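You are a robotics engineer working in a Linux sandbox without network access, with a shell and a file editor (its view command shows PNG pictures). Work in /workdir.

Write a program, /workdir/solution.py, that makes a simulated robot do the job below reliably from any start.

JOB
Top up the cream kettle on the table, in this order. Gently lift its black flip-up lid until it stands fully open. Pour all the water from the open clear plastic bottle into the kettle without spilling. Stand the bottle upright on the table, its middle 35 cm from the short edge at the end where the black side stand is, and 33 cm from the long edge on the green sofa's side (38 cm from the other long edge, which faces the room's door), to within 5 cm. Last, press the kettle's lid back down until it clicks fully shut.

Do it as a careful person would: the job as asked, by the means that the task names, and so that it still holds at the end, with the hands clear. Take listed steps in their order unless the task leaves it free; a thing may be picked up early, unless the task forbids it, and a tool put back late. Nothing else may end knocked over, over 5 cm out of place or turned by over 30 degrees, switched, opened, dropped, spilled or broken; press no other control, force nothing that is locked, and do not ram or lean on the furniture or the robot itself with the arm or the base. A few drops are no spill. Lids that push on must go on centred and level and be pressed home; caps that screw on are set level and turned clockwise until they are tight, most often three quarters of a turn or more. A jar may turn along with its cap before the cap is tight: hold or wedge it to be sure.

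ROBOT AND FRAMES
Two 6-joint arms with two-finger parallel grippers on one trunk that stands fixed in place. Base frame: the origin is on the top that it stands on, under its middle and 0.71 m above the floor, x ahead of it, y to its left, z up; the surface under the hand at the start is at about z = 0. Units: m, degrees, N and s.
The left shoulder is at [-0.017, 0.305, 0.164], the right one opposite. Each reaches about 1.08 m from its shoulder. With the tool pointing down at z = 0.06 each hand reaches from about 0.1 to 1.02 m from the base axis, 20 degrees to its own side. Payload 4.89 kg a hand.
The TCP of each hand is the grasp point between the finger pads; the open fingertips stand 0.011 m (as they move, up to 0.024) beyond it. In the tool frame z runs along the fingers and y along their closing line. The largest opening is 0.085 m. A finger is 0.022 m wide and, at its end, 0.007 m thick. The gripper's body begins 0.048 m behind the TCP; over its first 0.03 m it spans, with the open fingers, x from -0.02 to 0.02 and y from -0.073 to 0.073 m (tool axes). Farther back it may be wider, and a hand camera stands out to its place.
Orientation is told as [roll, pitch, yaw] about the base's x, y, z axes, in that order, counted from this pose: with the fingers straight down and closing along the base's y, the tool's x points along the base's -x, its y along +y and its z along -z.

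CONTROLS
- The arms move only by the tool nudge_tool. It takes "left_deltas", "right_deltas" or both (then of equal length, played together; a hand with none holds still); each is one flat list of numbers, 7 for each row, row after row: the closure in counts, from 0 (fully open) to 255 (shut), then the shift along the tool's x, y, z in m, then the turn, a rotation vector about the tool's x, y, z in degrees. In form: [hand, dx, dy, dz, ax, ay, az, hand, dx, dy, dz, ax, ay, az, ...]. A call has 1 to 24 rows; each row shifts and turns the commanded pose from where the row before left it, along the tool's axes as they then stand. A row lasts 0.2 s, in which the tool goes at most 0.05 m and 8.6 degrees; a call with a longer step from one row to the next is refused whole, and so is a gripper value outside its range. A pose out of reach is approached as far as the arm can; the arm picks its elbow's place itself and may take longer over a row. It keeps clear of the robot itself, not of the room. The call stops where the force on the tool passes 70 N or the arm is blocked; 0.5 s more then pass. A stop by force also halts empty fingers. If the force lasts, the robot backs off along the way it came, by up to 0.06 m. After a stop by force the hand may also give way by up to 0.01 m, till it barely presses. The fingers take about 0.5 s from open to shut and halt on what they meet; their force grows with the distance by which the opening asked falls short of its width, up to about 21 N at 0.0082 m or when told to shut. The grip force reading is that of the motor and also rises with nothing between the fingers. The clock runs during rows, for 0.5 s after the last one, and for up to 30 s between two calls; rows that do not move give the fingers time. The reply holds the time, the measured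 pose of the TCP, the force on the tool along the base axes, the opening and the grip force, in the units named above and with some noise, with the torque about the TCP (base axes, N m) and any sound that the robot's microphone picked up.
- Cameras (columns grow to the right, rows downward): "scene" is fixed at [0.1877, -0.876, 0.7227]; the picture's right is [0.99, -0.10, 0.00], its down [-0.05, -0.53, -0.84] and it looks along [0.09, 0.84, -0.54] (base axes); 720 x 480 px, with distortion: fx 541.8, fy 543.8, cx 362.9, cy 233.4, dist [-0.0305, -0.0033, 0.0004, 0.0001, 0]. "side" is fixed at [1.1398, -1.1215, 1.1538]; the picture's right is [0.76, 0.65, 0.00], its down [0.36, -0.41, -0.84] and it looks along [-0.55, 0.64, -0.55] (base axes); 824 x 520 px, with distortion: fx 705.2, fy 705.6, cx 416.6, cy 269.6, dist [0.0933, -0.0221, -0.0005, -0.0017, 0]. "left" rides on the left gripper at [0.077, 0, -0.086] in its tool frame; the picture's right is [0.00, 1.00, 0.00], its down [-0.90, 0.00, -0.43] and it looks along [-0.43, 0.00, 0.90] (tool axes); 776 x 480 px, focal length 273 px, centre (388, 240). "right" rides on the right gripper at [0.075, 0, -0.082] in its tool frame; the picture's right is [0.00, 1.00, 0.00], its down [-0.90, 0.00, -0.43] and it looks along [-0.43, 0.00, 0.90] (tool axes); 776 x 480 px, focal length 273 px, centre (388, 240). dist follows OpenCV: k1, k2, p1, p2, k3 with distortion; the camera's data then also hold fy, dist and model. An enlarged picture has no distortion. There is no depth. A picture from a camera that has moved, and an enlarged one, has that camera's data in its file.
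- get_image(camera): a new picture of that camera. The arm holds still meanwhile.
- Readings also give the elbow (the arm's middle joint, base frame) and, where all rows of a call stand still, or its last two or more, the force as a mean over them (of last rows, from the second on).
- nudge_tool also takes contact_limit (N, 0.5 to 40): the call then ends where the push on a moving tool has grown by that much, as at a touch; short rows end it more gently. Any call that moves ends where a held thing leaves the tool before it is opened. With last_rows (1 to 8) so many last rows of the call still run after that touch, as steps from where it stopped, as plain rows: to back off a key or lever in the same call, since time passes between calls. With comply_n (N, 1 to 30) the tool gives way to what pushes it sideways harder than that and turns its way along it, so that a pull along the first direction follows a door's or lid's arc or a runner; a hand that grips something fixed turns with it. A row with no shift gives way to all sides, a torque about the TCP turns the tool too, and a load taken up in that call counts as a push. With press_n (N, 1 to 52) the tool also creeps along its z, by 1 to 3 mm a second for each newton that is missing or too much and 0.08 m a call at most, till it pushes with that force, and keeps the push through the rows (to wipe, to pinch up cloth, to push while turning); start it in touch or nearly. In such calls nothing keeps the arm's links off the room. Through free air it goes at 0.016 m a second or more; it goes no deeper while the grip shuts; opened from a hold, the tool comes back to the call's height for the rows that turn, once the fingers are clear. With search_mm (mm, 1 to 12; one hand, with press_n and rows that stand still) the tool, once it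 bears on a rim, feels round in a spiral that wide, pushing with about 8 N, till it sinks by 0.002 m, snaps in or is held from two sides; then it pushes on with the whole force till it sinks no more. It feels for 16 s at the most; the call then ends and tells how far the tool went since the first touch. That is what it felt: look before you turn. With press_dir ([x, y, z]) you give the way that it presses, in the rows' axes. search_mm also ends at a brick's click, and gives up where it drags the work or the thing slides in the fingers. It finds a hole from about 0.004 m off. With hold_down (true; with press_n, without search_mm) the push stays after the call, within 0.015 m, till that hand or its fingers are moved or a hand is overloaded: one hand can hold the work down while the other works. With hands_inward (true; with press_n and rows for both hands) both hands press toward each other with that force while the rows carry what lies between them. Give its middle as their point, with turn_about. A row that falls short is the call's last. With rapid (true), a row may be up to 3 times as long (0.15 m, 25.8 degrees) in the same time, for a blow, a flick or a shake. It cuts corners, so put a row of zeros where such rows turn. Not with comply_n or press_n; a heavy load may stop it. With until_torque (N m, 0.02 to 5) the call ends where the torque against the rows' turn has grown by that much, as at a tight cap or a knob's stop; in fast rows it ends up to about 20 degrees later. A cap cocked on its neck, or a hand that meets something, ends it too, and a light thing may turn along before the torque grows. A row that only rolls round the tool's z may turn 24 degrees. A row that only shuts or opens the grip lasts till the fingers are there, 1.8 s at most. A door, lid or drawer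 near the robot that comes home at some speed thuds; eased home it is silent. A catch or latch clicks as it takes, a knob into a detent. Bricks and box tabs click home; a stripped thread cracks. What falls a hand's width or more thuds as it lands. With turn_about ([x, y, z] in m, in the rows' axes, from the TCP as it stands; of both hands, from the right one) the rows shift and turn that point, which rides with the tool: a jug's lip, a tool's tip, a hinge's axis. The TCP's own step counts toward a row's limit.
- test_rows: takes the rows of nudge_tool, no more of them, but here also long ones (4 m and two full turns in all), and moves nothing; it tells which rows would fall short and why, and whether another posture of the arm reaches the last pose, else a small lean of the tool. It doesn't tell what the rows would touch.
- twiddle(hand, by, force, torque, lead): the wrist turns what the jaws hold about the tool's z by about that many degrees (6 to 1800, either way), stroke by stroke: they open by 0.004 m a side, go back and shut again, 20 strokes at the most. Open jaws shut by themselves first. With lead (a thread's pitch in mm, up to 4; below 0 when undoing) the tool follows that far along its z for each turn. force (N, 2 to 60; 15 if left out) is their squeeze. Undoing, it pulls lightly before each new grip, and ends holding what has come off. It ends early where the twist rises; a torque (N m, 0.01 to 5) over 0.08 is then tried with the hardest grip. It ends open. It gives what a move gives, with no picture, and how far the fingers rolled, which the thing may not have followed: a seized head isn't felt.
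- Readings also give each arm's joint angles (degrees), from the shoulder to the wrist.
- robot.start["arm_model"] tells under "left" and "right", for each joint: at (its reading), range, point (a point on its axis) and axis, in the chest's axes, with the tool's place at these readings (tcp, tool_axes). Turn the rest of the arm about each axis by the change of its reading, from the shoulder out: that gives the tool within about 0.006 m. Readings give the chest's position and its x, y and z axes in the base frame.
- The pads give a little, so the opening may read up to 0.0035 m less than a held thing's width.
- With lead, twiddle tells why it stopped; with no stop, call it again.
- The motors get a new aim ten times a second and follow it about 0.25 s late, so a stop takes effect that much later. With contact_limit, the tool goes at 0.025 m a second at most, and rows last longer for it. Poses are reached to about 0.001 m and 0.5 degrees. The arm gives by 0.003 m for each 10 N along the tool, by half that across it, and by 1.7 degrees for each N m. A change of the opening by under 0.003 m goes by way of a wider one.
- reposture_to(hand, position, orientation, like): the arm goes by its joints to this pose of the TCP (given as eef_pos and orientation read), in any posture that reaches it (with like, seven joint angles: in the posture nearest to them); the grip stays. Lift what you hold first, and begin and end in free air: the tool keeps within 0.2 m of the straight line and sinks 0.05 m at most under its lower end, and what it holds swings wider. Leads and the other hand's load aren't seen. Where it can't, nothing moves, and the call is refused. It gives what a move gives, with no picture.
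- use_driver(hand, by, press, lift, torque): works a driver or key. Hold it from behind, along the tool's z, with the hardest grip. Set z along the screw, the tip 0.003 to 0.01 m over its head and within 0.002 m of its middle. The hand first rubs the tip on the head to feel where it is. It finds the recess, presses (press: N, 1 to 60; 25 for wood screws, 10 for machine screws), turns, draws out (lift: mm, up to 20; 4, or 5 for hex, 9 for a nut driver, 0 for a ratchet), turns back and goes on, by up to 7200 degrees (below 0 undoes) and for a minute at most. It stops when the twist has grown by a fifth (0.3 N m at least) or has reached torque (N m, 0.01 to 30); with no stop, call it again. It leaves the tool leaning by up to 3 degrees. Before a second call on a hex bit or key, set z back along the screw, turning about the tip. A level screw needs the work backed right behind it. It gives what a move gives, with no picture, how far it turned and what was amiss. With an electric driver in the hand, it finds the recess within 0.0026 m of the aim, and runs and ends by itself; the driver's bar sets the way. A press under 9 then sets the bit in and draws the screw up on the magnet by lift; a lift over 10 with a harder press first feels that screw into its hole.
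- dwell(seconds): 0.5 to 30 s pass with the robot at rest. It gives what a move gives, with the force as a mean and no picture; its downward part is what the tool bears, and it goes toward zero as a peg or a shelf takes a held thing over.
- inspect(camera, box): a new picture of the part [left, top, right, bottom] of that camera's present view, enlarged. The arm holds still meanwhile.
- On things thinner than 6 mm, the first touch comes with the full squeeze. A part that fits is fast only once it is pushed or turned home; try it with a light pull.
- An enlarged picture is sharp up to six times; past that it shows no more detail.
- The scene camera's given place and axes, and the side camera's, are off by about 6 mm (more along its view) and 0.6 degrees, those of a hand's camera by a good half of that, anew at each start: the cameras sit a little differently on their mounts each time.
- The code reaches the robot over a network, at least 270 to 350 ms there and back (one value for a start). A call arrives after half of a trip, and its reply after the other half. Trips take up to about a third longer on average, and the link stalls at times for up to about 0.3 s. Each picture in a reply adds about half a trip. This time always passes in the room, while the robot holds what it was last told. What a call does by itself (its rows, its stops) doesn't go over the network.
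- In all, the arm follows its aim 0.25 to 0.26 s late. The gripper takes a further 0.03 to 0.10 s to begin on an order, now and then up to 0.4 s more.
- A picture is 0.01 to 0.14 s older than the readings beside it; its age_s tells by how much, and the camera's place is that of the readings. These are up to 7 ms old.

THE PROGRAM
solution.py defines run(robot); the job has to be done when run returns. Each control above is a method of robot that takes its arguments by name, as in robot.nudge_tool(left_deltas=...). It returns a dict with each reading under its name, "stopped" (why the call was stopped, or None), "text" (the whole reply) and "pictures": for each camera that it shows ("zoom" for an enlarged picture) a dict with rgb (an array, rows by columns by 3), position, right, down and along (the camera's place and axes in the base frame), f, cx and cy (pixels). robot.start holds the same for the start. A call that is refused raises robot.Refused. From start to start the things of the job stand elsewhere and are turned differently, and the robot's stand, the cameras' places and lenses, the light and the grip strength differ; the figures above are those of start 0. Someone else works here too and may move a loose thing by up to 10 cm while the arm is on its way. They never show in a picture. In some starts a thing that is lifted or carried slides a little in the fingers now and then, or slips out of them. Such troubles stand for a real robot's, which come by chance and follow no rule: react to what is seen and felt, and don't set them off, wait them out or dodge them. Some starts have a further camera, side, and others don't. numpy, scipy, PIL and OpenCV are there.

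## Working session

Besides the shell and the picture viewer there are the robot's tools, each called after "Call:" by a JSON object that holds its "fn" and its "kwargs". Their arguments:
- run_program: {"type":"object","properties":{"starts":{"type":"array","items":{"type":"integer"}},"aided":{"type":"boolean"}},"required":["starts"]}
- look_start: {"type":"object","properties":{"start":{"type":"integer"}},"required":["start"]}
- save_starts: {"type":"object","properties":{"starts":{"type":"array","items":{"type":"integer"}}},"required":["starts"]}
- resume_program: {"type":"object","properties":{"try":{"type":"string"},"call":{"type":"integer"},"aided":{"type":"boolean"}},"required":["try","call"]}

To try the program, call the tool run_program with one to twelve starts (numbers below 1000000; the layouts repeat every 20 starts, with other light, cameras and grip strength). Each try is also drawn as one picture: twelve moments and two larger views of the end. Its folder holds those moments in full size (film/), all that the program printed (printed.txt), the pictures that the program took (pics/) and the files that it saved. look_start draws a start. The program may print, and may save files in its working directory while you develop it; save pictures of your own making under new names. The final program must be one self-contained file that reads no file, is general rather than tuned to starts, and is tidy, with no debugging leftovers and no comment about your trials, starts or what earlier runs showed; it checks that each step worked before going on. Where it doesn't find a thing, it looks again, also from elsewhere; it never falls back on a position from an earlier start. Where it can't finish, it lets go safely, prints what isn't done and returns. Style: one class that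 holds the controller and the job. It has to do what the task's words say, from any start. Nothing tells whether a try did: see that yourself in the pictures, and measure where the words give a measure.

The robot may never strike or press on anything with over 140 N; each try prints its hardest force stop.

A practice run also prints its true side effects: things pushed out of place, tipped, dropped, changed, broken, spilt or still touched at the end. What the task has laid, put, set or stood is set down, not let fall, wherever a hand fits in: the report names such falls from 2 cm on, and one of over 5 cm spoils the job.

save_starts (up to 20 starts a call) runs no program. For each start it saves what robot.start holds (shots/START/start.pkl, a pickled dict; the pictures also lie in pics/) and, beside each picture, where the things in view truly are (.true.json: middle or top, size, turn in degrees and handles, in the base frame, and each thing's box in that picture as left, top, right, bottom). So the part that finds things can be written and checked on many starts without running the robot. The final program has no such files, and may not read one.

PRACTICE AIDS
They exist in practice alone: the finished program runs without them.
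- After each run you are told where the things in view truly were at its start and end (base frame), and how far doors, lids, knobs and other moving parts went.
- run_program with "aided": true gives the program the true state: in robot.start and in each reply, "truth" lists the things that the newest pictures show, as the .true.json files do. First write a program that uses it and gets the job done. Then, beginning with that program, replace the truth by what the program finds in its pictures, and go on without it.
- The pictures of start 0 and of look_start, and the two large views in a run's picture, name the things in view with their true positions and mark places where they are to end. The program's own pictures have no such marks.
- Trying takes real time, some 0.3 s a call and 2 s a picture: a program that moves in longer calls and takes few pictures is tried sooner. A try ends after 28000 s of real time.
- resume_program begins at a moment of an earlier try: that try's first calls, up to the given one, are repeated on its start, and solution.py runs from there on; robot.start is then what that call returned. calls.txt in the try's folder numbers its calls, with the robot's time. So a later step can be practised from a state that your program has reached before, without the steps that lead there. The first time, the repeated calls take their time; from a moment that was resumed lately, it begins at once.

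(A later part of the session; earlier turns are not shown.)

Call:
{"fn": "run_program", "kwargs": {"starts": [61,62,64,65,69,70]}}

```text
start 61: the program ran to its end; ended at 307 s after 119 calls; force stops 0; side effects: none; picture: runs/011_start61/film.png
truly, at the start (base frame, m): kettle lid middle [0.255, -0.073, 0.199], turned to -0.0 degrees (shut 0.0, open 82.0); water bottle middle [0.512, -0.226, 0.107], turned 0.0 degrees; kettle middle [0.276, -0.055, 0.098], turned 42.0 degrees; table top [0.098, 0.02, 0.0], turned 90.0 degrees
truly, at the end (base frame, m): kettle lid middle [0.256, -0.073, 0.199], turned to -0.0 degrees (shut 0.0, open 82.0); water bottle middle [0.19, -0.405, 0.107], turned 21.0 degrees; kettle middle [0.277, -0.054, 0.098], turned 43.0 degrees; table top [0.098, 0.02, 0.0], turned 90.0 degrees
truly, parts that move: kettle lid turns from 0 (shut) to 82 (open) degrees: -0 at the start, -0 to 82 on the way, -0 at the end; kettle switch turns from 0 (shut) to 14 (open) degrees: -0 at the start, -0 to -0 on the way, 0 at the end
layout 1 ['k1', 'topple']
FAULT k1 7.1
Setback: the knob is not where it was.
FAULT topple 205.3
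Setback: the right hand did not arrive.
Done: the water is in the kettle, the bottle stands at its place and the lid is shut.

start 62: the program ran to its end; ended at 365 s after 141 calls; force stops 0; side effects: none; picture: runs/011_start62/film.png
truly, at the start (base frame, m): kettle lid middle [0.118, 0.125, 0.199], turned to -0.0 degrees (shut 0.0, open 82.0); water bottle middle [0.383, -0.026, 0.107], turned -95.0 degrees; kettle middle [0.144, 0.136, 0.098], turned 23.0 degrees; table top [0.149, 0.22, 0.0], turned 90.0 degrees
truly, at the end (base frame, m): kettle lid middle [0.119, 0.126, 0.199], turned to -0.0 degrees (shut 0.0, open 82.0); water bottle middle [0.252, -0.191, 0.107], turned -104.0 degrees; kettle middle [0.145, 0.136, 0.098], turned 22.0 degrees; table top [0.149, 0.22, 0.0], turned 90.0 degrees
truly, parts that move: kettle lid turns from 0 (shut) to 82 (open) degrees: -0 at the start, -0 to 82 on the way, -0 at the end; kettle switch turns from 0 (shut) to 14 (open) degrees: 0 at the start, 0 to 0 on the way, 0 at the end
layout 2 ['b1', 'slipempty']
FAULT b1 70.0
Setback: the bottle is not where it was.
FAULT slipempty 216.7
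Setback: the bottle has slipped.
Done: the water is in the kettle, the bottle stands at its place and the lid is shut.

start 64: the program ran to its end; ended at 414 s after 162 calls; force stops 0; side effects: none; picture: runs/011_start64/film.png
truly, at the start (base frame, m): kettle lid middle [0.199, -0.016, 0.199], turned to -0.0 degrees (shut 0.0, open 82.0); water bottle middle [0.434, 0.018, 0.107], turned -173.0 degrees; kettle middle [0.224, -0.004, 0.098], turned 27.0 degrees; table top [0.148, 0.22, 0.0], turned 90.0 degrees
truly, at the end (base frame, m): kettle lid middle [0.2, -0.016, 0.199], turned to -0.0 degrees (shut 0.0, open 82.0); water bottle middle [0.251, -0.204, 0.107], turned -142.0 degrees; kettle middle [0.225, -0.003, 0.098], turned 27.0 degrees; table top [0.148, 0.22, 0.0], turned 90.0 degrees
truly, parts that move: kettle lid turns from 0 (shut) to 82 (open) degrees: -0 at the start, -0 to 82 on the way, -0 at the end; kettle switch turns from 0 (shut) to 14 (open) degrees: -0 at the start, -0 to -0 on the way, 0 at the end
layout 4 ['slipfull', 'k3']
FAULT slipfull 117.6
Setback: the bottle has slid so that its way is no longer free.
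FAULT k3 345.3
Setback: the knob is not where it was.
Done: the water is in the kettle, the bottle stands at its place and the lid is shut.

start 65: the program ran to its end; ended at 400 s after 159 calls; force stops 0; side effects: none; picture: runs/011_start65/film.png
truly, at the start (base frame, m): kettle lid middle [0.224, -0.122, 0.199], turned to -0.0 degrees (shut 0.0, open 82.0); water bottle middle [0.576, -0.37, 0.107], turned -166.0 degrees; kettle middle [0.209, -0.099, 0.098], turned 124.0 degrees; table top [0.148, 0.02, 0.0], turned 90.0 degrees
truly, at the end (base frame, m): kettle lid middle [0.223, -0.122, 0.199], turned to -0.0 degrees (shut 0.0, open 82.0); water bottle middle [0.252, -0.397, 0.107], turned -111.0 degrees; kettle middle [0.208, -0.098, 0.098], turned 123.0 degrees; table top [0.148, 0.02, 0.0], turned 90.0 degrees
truly, parts that move: kettle lid turns from 0 (shut) to 82 (open) degrees: -0 at the start, -0 to 82 on the way, -0 at the end; kettle switch turns from 0 (shut) to 14 (open) degrees: -0 at the start, -0 to -0 on the way, 0 at the end
layout 5 ['k2', 'misplace']
FAULT k2 68.9
Setback: the kettle or its lid has been moved.
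FAULT misplace 266.7
Done: the water is in the kettle, the bottle stands at its place and the lid is shut.

start 69: the program ran to its end; ended at 343 s after 131 calls; force stops 0; side effects: none; picture: runs/011_start69/film.png
truly, at the start (base frame, m): kettle lid middle [0.226, -0.046, 0.199], turned to -0.0 degrees (shut 0.0, open 82.0); water bottle middle [0.493, -0.141, 0.107], turned -168.0 degrees; kettle middle [0.252, -0.058, 0.098], turned -24.0 degrees; table top [0.149, -0.03, 0.0], turned 90.0 degrees
truly, at the end (base frame, m): kettle lid middle [0.225, -0.048, 0.199], turned to -0.0 degrees (shut 0.0, open 82.0); water bottle middle [0.264, -0.452, 0.107], turned -152.0 degrees; kettle middle [0.25, -0.062, 0.098], turned -27.0 degrees; table top [0.149, -0.03, 0.0], turned 90.0 degrees
truly, parts that move: kettle lid turns from 0 (shut) to 82 (open) degrees: -0 at the start, -0 to 82 on the way, -0 at the end; kettle switch turns from 0 (shut) to 14 (open) degrees: -0 at the start, -0 to -0 on the way, 0 at the end
layout 9 ['b1', 'topple']
FAULT b1 69.1
Setback: the bottle is not where it was.
FAULT topple 218.4
Setback: dev toppled.
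Done: the water is in the kettle, the bottle stands at its place and the lid is shut.

start 70: the program ran to its end; ended at 399 s after 159 calls; force stops 0; side effects: none; picture: runs/011_start70/film.png
truly, at the start (base frame, m): kettle lid middle [0.224, 0.05, 0.199], turned to -0.0 degrees (shut 0.0, open 82.0); water bottle middle [0.475, -0.174, 0.107], turned -88.0 degrees; kettle middle [0.24, 0.073, 0.098], turned 55.0 degrees; table top [0.149, 0.07, 0.0], turned 90.0 degrees
truly, at the end (base frame, m): kettle lid middle [0.224, 0.05, 0.199], turned to -0.0 degrees (shut 0.0, open 82.0); water bottle middle [0.255, -0.332, 0.107], turned -75.0 degrees; kettle middle [0.241, 0.073, 0.098], turned 55.0 degrees; table top [0.149, 0.07, 0.0], turned 90.0 degrees
truly, parts that move: kettle lid turns from 0 (shut) to 82 (open) degrees: -0 at the start, -0 to 82 on the way, -0 at the end; kettle switch turns from 0 (shut) to 14 (open) degrees: -0 at the start, -0 to -0 on the way, 0 at the end
layout 10 ['k2', 'slipempty']
FAULT k2 69.0
Setback: the kettle or its lid has been moved.
FAULT slipempty 267.5
Setback: the bottle has slipped.
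Done: the water is in the kettle, the bottle stands at its place and the lid is shut.
```

```bash
cd /workdir && ls && wc -l src/*.py && cat build.sh
```

```text
base0.py
build.sh
cal.pkl
cam.py
fake.py
fake0.txt
fake1.txt
fake_real.py
held0.pkl
held1.pkl
kin.py
logs.py
lst.py
mont.py
o0.txt
o1.txt
pics
plan_all.py
runs
sheet.py
shots
solution.py
src
src_run009
src_run010
start0
t.py
t1.py
t10.py
t11.py
t12.py
t13.py
t14.py
t15.py
t16.py
t17.py
t18.py
t19.py
t2.py
t20.py
t21.py
t22.py
t23.py
t24.py
t25.py
t3.py
t4.py
t5.py
t6.py
t7.py
t7b.py
t8.py
t9.py
truth.py
v
vis.py
why.py
   46 src/dev_fault.py
    1 src/dev_layouts.py
   46 src/dev_log.py
    2 src/dev_plan.py
   47 src/dev_truth.py
  309 src/p1_geom.py
  245 src/p2_vision.py
  311 src/p3_class.py
  123 src/p4_look.py
  273 src/p5_job.py
 1403 total
#!/bin/sh
cd /workdir; cat src/p1_geom.py src/p2_vision.py src/p3_class.py src/p4_look.py src/p5_job.py $@ > solution.py
```

```bash
cd /workdir && cat src/p1_geom.py
```

```text
"""Top up the kettle: lift its lid, pour the bottle into it, stand the bottle at its place, shut the lid.

Lengths are in metres, angles in degrees, poses are 4 x 4 matrices in the base frame.
"""
from itertools import product

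import cv2
import numpy as np
from scipy.spatial.distance import cdist
from scipy.spatial.transform import Rotation

X, Y, Z = np.eye(3)

# The right arm; the left one is its mirror image.
OTHER = {'left': 'right', 'right': 'left'}
MIRROR = {'left': np.array([1., -1., 1.]), 'right': np.ones(3)}
ARM_BASE = np.array([0.06, -0.42, 0.164])
UPPER_ARM, FOREARM, WRIST_OFFSET, WRIST, TOOL = 0.425, 0.392, 0.134, 0.1, 0.242
SHOULDER_END, SHOULDER_RADIUS = 0.157, 0.061
JOINT_LOW = np.array([-100., -70., 16., -60., 20., -170.])
JOINT_HIGH = np.array([130., 100., 156., 265., 160., 170.])
JOINT_WEIGHT = np.array([1.0, 1.0, 0.8, 0.5, 0.4, 0.25])
FOLDED = np.array([-15., 48., 33., 90.])
HAND_DOWN = np.diag([-1., 1., -1., 1.])
HAND_CAMERA = np.array([0.077, 0., -0.086])
GRIPPER_ROW = 395  # from this row down, a hand's camera shows its own gripper
FULL_OPENING = 0.085
MARGIN = 0.02

# The kettle: origin at the middle of its foot, x toward its handle.
RIM_HEIGHT, LID_RADIUS = 0.197, 0.059
HINGE = np.array([0.061, 0., 0.199])
KNOB = np.array([-0.0135, 0., 0.222])
KNOB_WIDTH, KNOB_DEPTH = 0.024, 0.015
LID_OPEN = 82.
KNOB_LEANS = [(0., 45.), (0., 30.), (15., 50.), (-15., 20.), (0., 15.), (-25., 10.), (-25., 2.)]
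KETTLE_BULK = [((0, 0, 0), (0, 0, 0.06), 0.079), ((0, 0, 0.06), (0, 0, 0.11), 0.075), ((0, 0, 0.11), (0, 0, 0.155), 0.0695),
               ((0, 0, 0.155), (0, 0, RIM_HEIGHT), 0.0645), ((-0.056, 0, 0.165), (-0.056, 0, RIM_HEIGHT), 0.026),
               ((0.124, 0, 0.035), (0.122, 0, 0.19), 0.015), ((0.06, 0, 0.18), (0.122, 0, 0.18), 0.013),
               ((0.07, 0, 0.053), (0.124, 0, 0.053), 0.013), ((0.048, -0.087, 0), (0.048, -0.087, 0.035), 0.027)]
LID_BULK = [((0, 0, 0.192), (0, 0, 0.208), LID_RADIUS), ((KNOB[0], 0, 0.208), (KNOB[0], 0, 0.229), 0.013)]

# The bottle: origin at the middle of its foot.
BOTTLE_HEIGHT, BOTTLE_RADIUS, MOUTH_RADIUS = 0.213, 0.032, 0.012
BOTTLE_BULK = [(0., 0.15, BOTTLE_RADIUS + 0.002), (0.15, BOTTLE_HEIGHT, 0.024)]
GRASP_HEIGHT, GRASP_SLOPES, GRIPPED_WIDTH, CARRY_HEIGHT = 0.08, (12., 24.), 0.059, 0.035

# The table: origin at the corner between the sofa's side and the side stand's end.
TABLE_OUTLINE = np.array([[0., 0.], [0.53, 0.], [0.708, 0.153], [0.708, 1.38], [0.53, 1.533], [0., 1.533]])
GOAL_ON_TABLE = np.array([0.33, 0.35, 0.])

# A pour: the bottle's tilt, its lip's distance before the kettle's middle, and the lip's height.
POUR = np.array([[0, 0.140, 0.330], [20, 0.095, 0.315], [40, 0.050, 0.295], [55, 0.024, 0.278], [70, 0.020, 0.256],
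                 [80, 0.020, 0.243], [90, 0.020, 0.232], [105, 0.018, 0.222], [122, 0.016, 0.218]])
DRY_TILT, LAST_TILT = 55, 122

# The share of a thing's outline that pictures have to bear out for it to count as seen.
SEEN = 0.27


def require(condition, trouble):
    """Ends the present step with this trouble unless the condition holds."""
    if not condition:
        raise RuntimeError(trouble)


def shift(x=0., y=0., z=0.):
    """Poses that shift by these amounts; the arguments broadcast."""
    offset = np.stack(np.broadcast_arrays(x, y, z), -1)
    pose = np.tile(np.eye(4), offset.shape[:-1] + (1, 1))
    pose[..., :3, 3] = offset
    return pose


def spin(axis, degrees):
    """Poses that turn about an axis by these angles."""
    angle = np.radians(np.asarray(degrees, float))[..., None, None]
    cross = np.cross(np.eye(3), axis)
    pose = np.tile(np.eye(4), angle.shape[:-2] + (1, 1))
    pose[..., :3, :3] += np.sin(angle) * cross + (1 - np.cos(angle)) * cross @ cross
    return pose


def standing(x, y, yaw=0.):
    """The pose of a thing that stands on the table."""
    return shift(x, y) @ spin(Z, yaw)


def resting(x, y, heading=None):
    """The bottle's pose on the table: standing or, with a heading, lying with its mouth that way and its x down."""
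    if heading is None:
        return standing(x, y)
    return standing(x, y, heading) @ shift(-GRASP_HEIGHT, 0., BOTTLE_RADIUS) @ spin(Y, 90.)


def near(a, b, distance):
    """Whether two poses lie within this distance and ten degrees of each other."""
    return np.linalg.norm((a - b)[:3, 3]) < distance and np.linalg.norm((a - b)[:3, :3]) < 0.25


def apply(pose, points):
    """Points given in a pose's axes, in the base frame."""
    points = np.asarray(points, float)
    moved = np.atleast_2d(points) @ np.swapaxes(pose[..., :3, :3], -1, -2) + pose[..., None, :3, 3]
    return moved[..., 0, :] if points.ndim == 1 else moved


def unit(vectors):
    return vectors / np.maximum(np.linalg.norm(vectors, axis=-1, keepdims=True), 1e-12)


def wrap(degrees, low=-180.):
    return (degrees - low) % 360. + low


def combinations(*values):
    """Every combination of the values, as one flat array for each argument."""
    return [grid.ravel() for grid in np.meshgrid(*values, indexing='ij')]


def lid_pose(angle):
    """What opening the lid by this angle does to its points, in the kettle's axes."""
    return shift(*HINGE) @ spin(Y, angle) @ shift(*-HINGE)


def knob_grasp(angle, lean, roll):
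    """The tool on the knob in the kettle's axes: closing along the hinge, leaning toward the handle."""
    knob = np.moveaxis(apply(lid_pose(angle), KNOB), -1, 0)
    return shift(*knob) @ spin(Y, lean) @ HAND_DOWN @ spin(Z, roll) @ shift(z=-KNOB_DEPTH)


def bottle_grasp(slope):
    """The tool on the bottle in the bottle's axes: pointing along x and this much down, camera on top."""
    return shift(z=GRASP_HEIGHT) @ spin(Y, 90. + slope) @ spin(Z, 180.) @ shift(z=-0.003)


def pouring(tilt, twist):
    """The bottle's poses in a pour along +x over the origin, turned by twist about its own axis."""
    before, height = (np.interp(tilt, POUR[:, 0], column) for column in POUR.T[1:])
    return shift(-before, 0., height) @ spin(Y, tilt) @ shift(-MOUTH_RADIUS, 0., -BOTTLE_HEIGHT) @ spin(Z, twist)


def arm_chain(joints):
    """The right arm's elbow, forearm end, wrist centre, and the axes that the links lie along."""
    q = np.radians(joints)[..., None]
    out = np.cos(q[:, 0]) * X + np.sin(q[:, 0]) * Y
    across = np.cross(Z, out)
    forearm, hand = q[:, 1] + q[:, 2], q[:, 1] + q[:, 2] - q[:, 3]
    elbow = ARM_BASE + UPPER_ARM * (np.sin(q[:, 1]) * out + np.cos(q[:, 1]) * Z)
    end = elbow + FOREARM * (np.sin(forearm) * out + np.cos(forearm) * Z)
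    link = np.cos(hand) * out - np.sin(hand) * Z
    tool_z = np.cos(q[:, 4]) * across - np.sin(q[:, 4]) * np.cross(link, across)
    tool_x = -np.cos(q[:, 5]) * link - np.sin(q[:, 5]) * np.cross(tool_z, link)
    return elbow, end, end + WRIST_OFFSET * across + WRIST * link, across, link, tool_x, tool_z


def forward(hand, joints):
    """The tool's poses at these rows of joint angles."""
    _, _, wrist, _, _, tool_x, tool_z = (v * MIRROR[hand] for v in arm_chain(np.atleast_2d(joints)))
    pose = shift(*(wrist + TOOL * tool_z).T)
    pose[:, :3, :3] = np.stack([tool_x, np.cross(tool_z, tool_x), tool_z], -1)
    return pose


def inverse(hand, poses):
    """Joint angles for these tool poses, elbow up and wrist unflipped; NaN where there are none."""
    tool_x, tool_z, tip = (poses[..., :3, i] * MIRROR[hand] for i in (0, 2, 3))
    wrist = tip - TOOL * tool_z - ARM_BASE
    dot = lambda a, b: np.sum(a * b, -1)
    with np.errstate(invalid='ignore', divide='ignore'):
        q1 = np.arctan2(wrist[..., 1], wrist[..., 0]) - np.arcsin(WRIST_OFFSET / np.hypot(wrist[..., 0], wrist[..., 1]))
        out = np.cos(q1)[..., None] * X + np.sin(q1)[..., None] * Y
        q5 = np.arccos(dot(tool_z, np.cross(Z, out)))
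        pitch = np.arctan2(-dot(tool_z, out), -tool_z[..., 2])
        link = np.cos(pitch)[..., None] * out - np.sin(pitch)[..., None] * Z
        reach, height = dot(wrist - WRIST * link, out), (wrist - WRIST * link)[..., 2]
        q3 = np.arccos((reach ** 2 + height ** 2 - UPPER_ARM ** 2 - FOREARM ** 2) / (2 * UPPER_ARM * FOREARM))
        q2 = np.arctan2(reach, height) - np.arctan2(FOREARM * np.sin(q3), UPPER_ARM + FOREARM * np.cos(q3))
        q6 = np.arctan2(-dot(tool_x, np.cross(tool_z, link)), -dot(tool_x, link))
        joints = np.degrees(np.stack([q1, q2, q3, q2 + q3 - pitch, q5, q6], -1))
        joints = wrap(joints, (JOINT_LOW + JOINT_HIGH) / 2 - 180.)
        joints[~np.all((joints >= JOINT_LOW) & (joints <= JOINT_HIGH), -1)] = np.nan
    return joints


def stiffness(joints):
    """By how many degrees the elbow or the wrist comes too near to straight for easy steering."""
    return np.maximum(42. - np.nan_to_num(np.minimum(joints[..., 2], joints[..., 4])), 0.)


def faces_inward(joints):
    """Whether the tool points back toward the arm's base. An upright bottle is always held so: the wrist can't change over."""
    return joints[..., 3] < joints[..., 1] + joints[..., 2]


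def arm_balls(hand, joints, opening, load=None):
    """Balls that wrap the arm: centres for each row of joint angles, radii, and the part each belongs to.

    load is the pose of a held bottle in the tool's axes.
    """
    joints = np.atleast_2d(joints)
    elbow, end, wrist, across, link, _, tool_z = arm_chain(joints)
    base, up = np.broadcast_to(ARM_BASE, elbow.shape), np.broadcast_to(Z, elbow.shape)
    links = [('base', base, up, (-0.14, -0.09, -0.04, 0.015), 0.065),
             ('shoulder', base, across, (0.07, 0.115, SHOULDER_END), SHOULDER_RADIUS),
             ('upper', base + 0.138 * across, elbow - base, np.linspace(0.08, 0.92, 12), 0.064),
             ('elbow', elbow, across, (0.01, 0.057, 0.104, 0.15), 0.066),
             ('forearm', elbow + 0.007 * across, end - elbow, np.linspace(0.13, 0.9, 9), np.linspace(0.058, 0.045, 9)),
             ('wrist 1', end, across, (-0.012, 0.04, 0.09), 0.046),
             ('wrist 2', wrist, link, (-0.115, -0.06), 0.046),
             ('wrist 3', wrist, tool_z, (-0.015, 0.03, 0.075), 0.046)]
    balls = [(part, (origin + along * way) * MIRROR[hand], radius)
             for part, origin, way, places, radii in links for along, radius in np.broadcast(places, radii)]
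    on_tool = [('hand', (0., 0., -0.125), 0.044), ('hand', (0., 0., -0.085), 0.042),
               ('hand', (0.08, 0., -0.095), 0.026), ('hand', (0.05, 0., -0.11), 0.015),
               ('hand', (-0.04, 0., -0.093), 0.028)]
    for side in (-1, 1):
        on_tool += [('hand', (0., side * 0.052, -0.078), 0.022), ('hand', (0., side * (0.014 + opening / 2), -0.04), 0.022),
                    ('hand', (0., side * (0.005 + opening / 2), -0.012), 0.014),
                    ('hand', (0., side * (0.004 + opening / 2), 0.008), 0.014)]
    if load is not None:
        on_tool += [('load', apply(load, height * Z), radius) for height, radius in
                    ((0.018, 0.037), (0.052, 0.036), (0.086, 0.036), (0.12, 0.035), (0.15, 0.028), (0.175, 0.02), (0.2, 0.017))]
    tool = forward(hand, joints)
    balls += [(part, apply(tool, point), radius) for part, point, radius in on_tool]
    parts, centres, radii = zip(*balls)
    return np.stack(centres, 1), np.array(radii), np.array(parts)


def cylinder_distance(points, start, end, radius):
    """How far the points lie outside a cylinder."""
    start, end = np.asarray(start), np.asarray(end)
    length = np.linalg.norm(end - start)
    offset = points - (start + end) / 2
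    along = offset @ ((end - start) / length)
    radial = np.sqrt(np.maximum(np.einsum('...i,...i', offset, offset) - along ** 2, 0.)) - radius
    axial = np.abs(along) - length / 2
    return np.hypot(np.maximum(radial, 0.), np.maximum(axial, 0.)) + np.minimum(np.maximum(radial, axial), 0.)


def find_route(start, goal, low, high, weight, gaps, rng):
    """A short free path between two states, as closely spaced states; None if none is found.

    A random tree grows from each end till the two meet; then the path is straightened.
    Only near an end that is itself tight may the gap be less than the margin.
    """
    ends = np.array([start, goal])
    least = np.array([gaps(end[None])[0] for end in ends]) - 0.002

    def is_free(states):
        return gaps(states) > np.minimum((least + 0.0004 * cdist(states * weight, ends * weight)).min(1), MARGIN + 0.005)

    def line(a, b):
        return np.linspace(a, b, int(np.linalg.norm((b - a) * weight) / 1.5) + 2)

    def grow(tree, toward):
        nearest = min(tree, key=lambda path: np.linalg.norm((path[-1] - toward) * weight))
        states = line(nearest[-1], toward)
        blocked = np.flatnonzero(~is_free(states))
        reached = states[1:max(blocked[0] - 1, 0)] if len(blocked) else states[1:]
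        if len(reached):
            tree.append(np.vstack([nearest, reached]))
        return len(reached) > 0, len(blocked) == 0

    def connect():
        trees = [start[None]], [goal[None]]
        for attempt in range(500):
            own, far = trees[attempt % 2], trees[1 - attempt % 2]
            toward = own[rng.integers(len(own))][-1] + rng.normal(size=len(start)) * 18. / weight
            if grow(own, np.clip(toward, low, high))[0] and grow(far, own[-1][-1])[1]:
                return straighten(np.vstack([trees[0][-1], trees[1][-1][-2::-1]]))
        return None

    def straighten(path):
        for _ in range(70):
            first, last = np.sort(rng.choice(len(path), 2, replace=False))
            cut = line(path[first], path[last])
            if len(cut) < last - first + 1 and is_free(cut).all():
                path = np.vstack([path[:first], cut, path[last + 1:]])
        return path

    if least[0] < -0.03 or least[1] < 0.:
        return None
    if is_free(line(start, goal)).all():
        return line(start, goal)
    path = connect()
    return path if path is None else min((way for way in (path, connect(), connect()) if way is not None), key=len)


def eased_rows(poses, step, turn):
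    """Rows of shifts and turns that lead through the poses, in calls that start and end softly."""
    def difference(a, b):
        relative = np.linalg.inv(a) @ b
        return relative[:, :3, 3], Rotation.from_matrix(relative[:, :3, :3]).as_rotvec(degrees=True)

    shifts, turns = difference(poses[:-1], poses[1:])
    effort = np.maximum(np.linalg.norm(shifts, axis=1) / step, np.linalg.norm(turns, axis=1) / turn) + 1e-6
    marks = np.concatenate([[0.], np.cumsum(effort)])
    calls = int(marks[-1] / 20) + 1
    count = int(marks[-1] / calls) + 4
    speeds = np.minimum(1., np.minimum(np.arange(1, count + 1), np.arange(count, 0, -1)) / 3)
    stops = np.concatenate([[0.], np.cumsum(np.tile(speeds, calls))])
    place = np.interp(stops / stops[-1] * marks[-1], marks, np.arange(len(poses)))
    index = np.minimum(place.astype(int), len(poses) - 2)
    share = (place - index)[:, None]
    between = shift(*(share * shifts[index]).T)
    between[:, :3, :3] = Rotation.from_rotvec(share * turns[index], degrees=True).as_matrix()
    samples = poses[index] @ between
    return np.split(np.hstack(difference(samples[:-1], samples[1:])), calls)
```

```bash
cd /workdir && cat src/p2_vision.py
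```

```text
def prepared(picture, doubt=0.5):
    """A picture as the matching needs it: the camera's data, their doubt in pixels, and the directions of its edges."""
    shades = cv2.GaussianBlur(np.sqrt(picture['rgb'].astype(np.float32) + 4.), (0, 0), 0.8)
    across, down = (cv2.Sobel(shades, cv2.CV_32F, *order, scale=1 / 8) for order in ((1, 0), (0, 1)))
    strength = np.sqrt(np.sum(across ** 2 + down ** 2, -1))
    scale = (strength + 1e-6) * (cv2.dilate(strength, np.ones((5, 5))) + 0.12)
    edges = np.dstack([np.sum(across ** 2 - down ** 2, -1), np.sum(2 * across * down, -1)]) / scale[..., None]
    return dict(position=np.array(picture['position'], float), edges=edges, rgb=picture['rgb'], blurred={}, doubt=doubt,
                axes=np.array([picture[name] for name in ('right', 'down', 'along')], float),
                focal=np.array([picture['f'], picture.get('fy', picture['f'])]), dist=picture.get('dist', (0., 0.)),
                centre=np.array([picture['cx'], picture['cy']]) - 0.5, screen=np.full(strength.shape, 9., np.float32))


def project(view, local):
    """The pixels at which points in the camera's axes show."""
    flat = local[..., :2] / np.maximum(local[..., 2:], 1e-3)
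    square = np.minimum(np.sum(flat ** 2, -1, keepdims=True), 2.)
    return (flat * (1 + square * (view['dist'][0] + square * view['dist'][1])) * view['focal'] + view['centre']).astype(np.float32)


def strokes(line, radii=0., facing=(0., 0., 0.), weight=1., spacing=0.008):
    """Rows for the edges along a line of points: the line itself or, with radii, both sides of the body round it.

    A row holds a point, the line's direction, radius, flare, side, weight, and the way it has to face to be seen.
    """
    line = np.asarray(line, float)
    table = np.column_stack([line, np.broadcast_to(radii, len(line)), np.broadcast_to(facing, line.shape)])
    marks = np.concatenate([[0.], np.cumsum(np.linalg.norm(np.diff(line, axis=0), axis=1))])
    count = max(round(marks[-1] / spacing), 1)
    stops = np.linspace(0., marks[-1], 4 * count + 1)
    table = np.column_stack([np.interp(stops, marks, column) for column in table.T])
    middle, change = table[2::4], table[3::4] - table[1::4]
    flare = change[:, 3] / np.linalg.norm(change[:, :3], axis=1)
    return np.vstack([np.column_stack([middle[:, :3], unit(change[:, :3]), middle[:, 3], flare, np.full(count, side),
                                       np.full(count, weight), middle[:, 4:]]) for side in ((-1, 1) if np.any(radii) else (1,))])


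def hoop(radius, height, x=0., arc=(0., 360.), lift=None, **options):
    """Strokes along a level circle; with lift only the half shows whose outside, raised by so much, faces the camera."""
    ways = apply(spin(Z, np.linspace(*arc, 49)), X)
    return strokes((x, 0., height) + radius * ways, facing=0 * ways if lift is None else ways + lift * Z, **options)


def turned(profile, x=0., **options):
    """Strokes along both sides of an upright round body with these heights and radii."""
    heights, radii = np.transpose(profile)
    return strokes(x * X + heights[:, None] * Z, radii, **options)


def outline(view, shape, poses):
    """Where a shape's edges lie at these poses: points in the camera's axes, their normals, and weights."""
    rotation = (view['axes'] @ poses[:, :3, :3]).transpose(0, 2, 1).astype(np.float32)
    origin = ((poses[:, None, :3, 3] - view['position']) @ view['axes'].T).astype(np.float32)
    shape = shape.astype(np.float32)
    centre, along, facing = shape[:, :3] @ rotation + origin, shape[:, 3:6] @ rotation, shape[:, 10:] @ rotation
    radius, flare, side = shape[:, 6:7], shape[:, 7:8], shape[:, 8:9]
    dot = lambda a, b: np.einsum('...i,...i', a, b)[..., None]
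    height = -dot(centre, along)
    toward = -centre - height * along
    distance = np.sqrt(dot(toward, toward)) + 1e-9
    cosine = np.clip((radius + flare * height) / distance, -1., 1.)
    out = (cosine * toward + side * np.sqrt(1 - cosine ** 2) * np.cross(along, toward)) / distance
    seen = (np.abs(cosine) < 0.97) & (dot(facing, centre) <= 0.)
    length = distance / np.sqrt(dot(centre, centre))
    return centre + radius * out, out - flare * along, (seen * length)[..., 0] * shape[:, 9]


def behind_lid(view, points, lids):
    """Which of these points, given in the camera's axes, the lid hides at each of its poses."""
    centre = ((apply(lids, HINGE * Z) - view['position']) @ view['axes'].T)[:, None].astype(np.float32)
    normal = (lids[:, :3, 2] @ view['axes'].T)[..., None].astype(np.float32)
    share = (centre @ normal) / (points @ normal + 1e-9)
    return (share[..., 0] < 0.98) & (np.sum((share * points - centre) ** 2, -1) < (LID_RADIUS - 0.003) ** 2)


def agreement(view, shape, poses, slack, lids=None):
    """How much of a shape's outline lies on edges of a picture, and how much of it is in view, for each pose."""
    points, normals, weights = outline(view, shape, poses)
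    if lids is not None:
        weights = weights * ~behind_lid(view, points, lids)
    pixels = project(view, points)
    level = round(2 * np.log2(max(slack * view['focal'][0] / max(np.median(points[:, ::8, 2]), 0.1), view['doubt'])))
    if level not in view['blurred']:
        sigma = 2 ** (level / 2)
        blurred = cv2.GaussianBlur(view['edges'], (0, 0), sigma) * np.hypot(1., sigma / 1.1)
        view['blurred'][level] = blurred / np.maximum(np.linalg.norm(blurred, axis=-1, keepdims=True), 1.)
    edges = cv2.remap(view['blurred'][level], pixels, None, cv2.INTER_LINEAR)
    weights = weights * (points[..., 2] > 0.02) * (cv2.remap(view['screen'], pixels, None, cv2.INTER_NEAREST) > points[..., 2])
    across, down = normals[..., 0], normals[..., 1]
    fit = (edges[..., 0] * (across ** 2 - down ** 2) + edges[..., 1] * 2 * across * down) / (across ** 2 + down ** 2 + 1e-9)
    return np.sum(fit * weights, 1), np.sum(weights, 1)


def climb(score, start, steps):
    """The best state near a start, by steps along each of its values and their pairs, halved twice."""
    state, steps = np.array(start, float), np.array(steps, float)
    moves = np.transpose(combinations(*[(0, -1, 1)] * len(steps)))
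    moves = moves[np.abs(moves).sum(1) <= 2]
    for size in (1., 0.5, 0.25):
        for _ in range(12):
            best = np.argmax(score(state + size * steps * moves))
            if best == 0:
                break
            state += size * steps * moves[best]
    return state


FINGERTIPS = np.vstack([strokes(np.multiply(line, (1, side, 1)), spacing=0.002) for side in (-1, 1) for line in (
    [(-0.011, 0.0427, -0.02), (-0.011, 0.0427, 0.004)], [(-0.006, 0.0427, 0.011), (0.006, 0.0427, 0.011)],
    [(0.01, 0.044, 0.009), (0.01, 0.049, 0.009)], [(0.011, 0.045, -0.0265), (0.011, 0.049, -0.0265)])])


def mount_error(view, tool):
    """How far a hand's camera is from its given place, in its own axes, told by where the open fingers show."""
    def score(offsets, slack=0.):
        return np.divide(*agreement(view, FINGERTIPS, tool @ shift(*offsets.T), slack))

    offsets = 0.0015 * np.transpose(combinations(range(-7, 8), range(-6, 7), range(-11, 12)))
    offset = climb(score, offsets[np.argmax(score(offsets, 0.001))], [0.001] * 3)
    return -view['axes'] @ tool[:3, :3] @ offset if score(offset[None])[0] > 0.55 else None


def hide(view, centres, radii):
    """Notes, for each pixel, how far off the nearest of these balls is: what lies behind it can't be seen."""
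    height, width = view['screen'].shape
    pixels = np.stack(np.meshgrid(np.arange(1.5, width, 4.), np.arange(1.5, height, 4.)), -1)
    rays = unit(np.dstack([(pixels - view['centre']) / view['focal'], np.ones(pixels.shape[:2])])).astype(np.float32)
    local = ((centres - view['position']) @ view['axes'].T).astype(np.float32)
    beyond = np.sum(local ** 2, -1) - radii ** 2
    along = rays @ local.T
    nearest = np.where((beyond > 2e-4) & (along > np.sqrt(np.abs(beyond))), along, 9.).min(-1) * rays[..., 2]
    view['screen'] = np.minimum(view['screen'], cv2.resize(nearest, (width, height), interpolation=cv2.INTER_NEAREST))


def match(views, parts, slack, lids=None):
    """The share of an outline that the pictures bear out, for each row of poses; parts are pairs of shape and poses."""
    batches = [slice(first, first + 2000) for first in range(0, len(parts[0][1]), 2000)]
    found, seen = np.hstack([np.sum([agreement(view, shape, poses[batch], slack, lids if lids is None else lids[batch])
                                     for view in views for shape, poses in parts], 0) for batch in batches])
    return found / (seen + 0.25 * np.sqrt(len(views)) * sum(shape[:, 9].sum() for shape, _ in parts))


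def peaks(states, scores, count, apart):
    """The best-scoring states that lie this far apart."""
    scores, best = scores.copy(), []
    for _ in range(count):
        best.append(states[np.argmax(scores)])
        scores[np.all(np.abs(states - best[-1]) <= apart, 1)] = -1.
    return best


KETTLE_BODY = np.vstack([turned([(0.025, 0.0785), (0.08, 0.073), (0.135, 0.0665), (0.185, 0.0615)], spacing=0.016),
                         hoop(0.079, 0.017, lift=0.1, spacing=0.016), hoop(0.0595, RIM_HEIGHT, spacing=0.016)])
KETTLE = np.vstack([turned([(0.025, 0.0785), (0.08, 0.073), (0.135, 0.0665), (0.185, 0.0615)]),
                    hoop(0.079, 0.017, lift=0.1), hoop(0.0595, RIM_HEIGHT, arc=(-135., 135.)),
                    strokes([(-0.041, -0.0435, 0.1965), (-0.0575, -0.025, 0.1965), (-0.082, -0.005, 0.1955), (-0.082, 0.005, 0.1955),
                             (-0.0575, 0.025, 0.1965), (-0.041, 0.0435, 0.1965)], weight=1.5),
                    strokes([(0.07, 0., 0.18), (0.104, 0., 0.18), (0.116, 0., 0.172), (0.121, 0., 0.155), (0.1275, 0., 0.07),
                             (0.122, 0., 0.057), (0.11, 0., 0.053), (0.085, 0., 0.053)], 0.011)])
LID = np.vstack([hoop(LID_RADIUS, 0.1995, arc=(-135., 135.)), strokes([(-0.043, -0.036, 0.2005), (-0.043, 0.036, 0.2005)], weight=1.5),
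                 hoop(0.0115, 0.221, KNOB[0], spacing=0.006)])
BOTTLE = np.vstack([turned([(0.008, 0.032), (0.066, 0.0325), (0.112, 0.0325), (0.136, 0.0318), (0.188, 0.0125)], spacing=0.006),
                    hoop(0.0305, 0.002, lift=0., spacing=0.006), hoop(0.0325, 0.0665, lift=0., spacing=0.005),
                    hoop(0.0325, 0.1113, spacing=0.005), hoop(0.0155, 0.2005, spacing=0.005)])
HELD_BOTTLE = np.vstack([turned([(0.112, 0.032), (0.136, 0.031), (0.188, 0.012)], spacing=0.004),
                         hoop(0.032, 0.1115, spacing=0.004, weight=1.5), hoop(0.032, 0.064, spacing=0.005),
                         hoop(0.0155, 0.2005, spacing=0.005)])
TABLE = strokes(np.pad(TABLE_OUTLINE[[0, 1, 2, 3, 4, 5, 0]], ((0, 0), (0, 1))), spacing=0.03)


def best_fit(score, starts, stages):
    """The best state that climbing from these starts leads to, and its score; a stage is a slack and its steps."""
    states = np.array(starts, float)
    for slack, steps in stages:
        states = np.array([climb(lambda near: score(near, slack), state, steps) for state in states])
        scores = score(states, slack)
        states = states[np.argsort(-scores)[:4]]
    return states[0], scores.max()


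def places_in(region, step):
    return np.transpose(combinations(*(np.arange(low, high + step / 2, step) for low, high in zip(*region))))


def fit_table(views):
    """The table's place and turn, and how well the pictures bear them out."""
    def score(states, slack):
        return match(views, [(TABLE, standing(*states.T))], slack)

    states = np.transpose(combinations(np.arange(-0.4, 0.01, 0.016), np.arange(-1.1, -0.45, 0.016), np.arange(-8., 8.1, 2.)))
    starts = peaks(states, score(states, 0.012), 5, (0.04, 0.04, 4.))
    return best_fit(score, starts, [(0.01, (0.01, 0.01, 1.)), (0.003, (0.004, 0.004, 0.4))])


def fit_kettle(views, region, slack, expected):
    """The kettle's place in a region, its turn and its lid's angle, and how well the pictures bear them out."""
    def score(states, slack):
        poses, angles = standing(*states.T[:3]), np.clip(states[:, 3], 0., LID_OPEN)
        lids = poses @ lid_pose(angles)
        return match(views, [(KETTLE, poses), (LID, lids)], slack, lids) - 0.0005 * np.abs(angles - expected[3])

    places, starts = places_in(region, 0.007), [expected]
    for place in peaks(places, match(views, [(KETTLE_BODY, standing(*places.T))], 0.004), 8, 0.02):
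        states = np.transpose(combinations(*place, np.arange(0., 360., 6.), np.linspace(0., LID_OPEN, 5)))
        starts += peaks(states, score(states, 0.004), 2, (1., 1., 20., 25.))
    return best_fit(score, starts, [(0.003, (0.004, 0.004, 3., 4.)), (slack, (0.0015, 0.0015, 1.5, 2.))])


def fit_bottle(views, region, slack):
    """Where in a region the bottle stands, and how well the pictures bear that out."""
    def score(places, slack, shape=BOTTLE):
        return match(views, [(shape, standing(*places.T))], slack)

    places = places_in(region, 0.006)
    starts = peaks(places, score(places, 0.003, BOTTLE[::2]), 8, 0.015)
    return best_fit(score, starts, [(0.002, (0.003, 0.003)), (slack, (0.0015, 0.0015))])


def fit_fallen(views, region, slack):
    """Where in a region the bottle lies on its side, its heading, and how well the pictures bear them out."""
    def score(states, slack, shape=BOTTLE):
        return match(views, [(shape, resting(*states.T))], slack)

    states = np.array([(*place, heading) for place in places_in(region, 0.012) for heading in range(0, 360, 10)])
    starts = peaks(states, score(states, 0.004, BOTTLE[::2]), 12, (0.025, 0.025, 25.))
    return best_fit(score, starts, [(0.003, (0.005, 0.005, 4.)), (slack, (0.002, 0.002, 1.5))])


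def fit_load(view, tool, load):
    """The held bottle's pose in the tool's axes, and its score: it can slide and swing between the pads.

    Of two fits that are about as good, the one nearer to its last pose counts.
    """
    def loads(states):
        return shift(states[..., 0], 0., states[..., 1]) @ spin(Y, states[..., 2]) @ load

    def score(states, slack):
        return match([view], [(HELD_BOTTLE, tool @ loads(states))], slack) - np.linalg.norm(states * (3., 3., 0.008), axis=-1)

    states = np.transpose(combinations(np.arange(-0.039, 0.04, 0.003), np.arange(-0.021, 0.022, 0.003), np.arange(-12., 13., 2.)))
    starts = peaks(states, score(states, 0.0015), 6, (0.005, 0.005, 4.))
    state, quality = best_fit(score, [np.zeros(3), *starts], [(0.001, (0.002, 0.002, 1.5)), (0.0005, (0.001, 0.001, 1.))])
    return loads(state), quality
```

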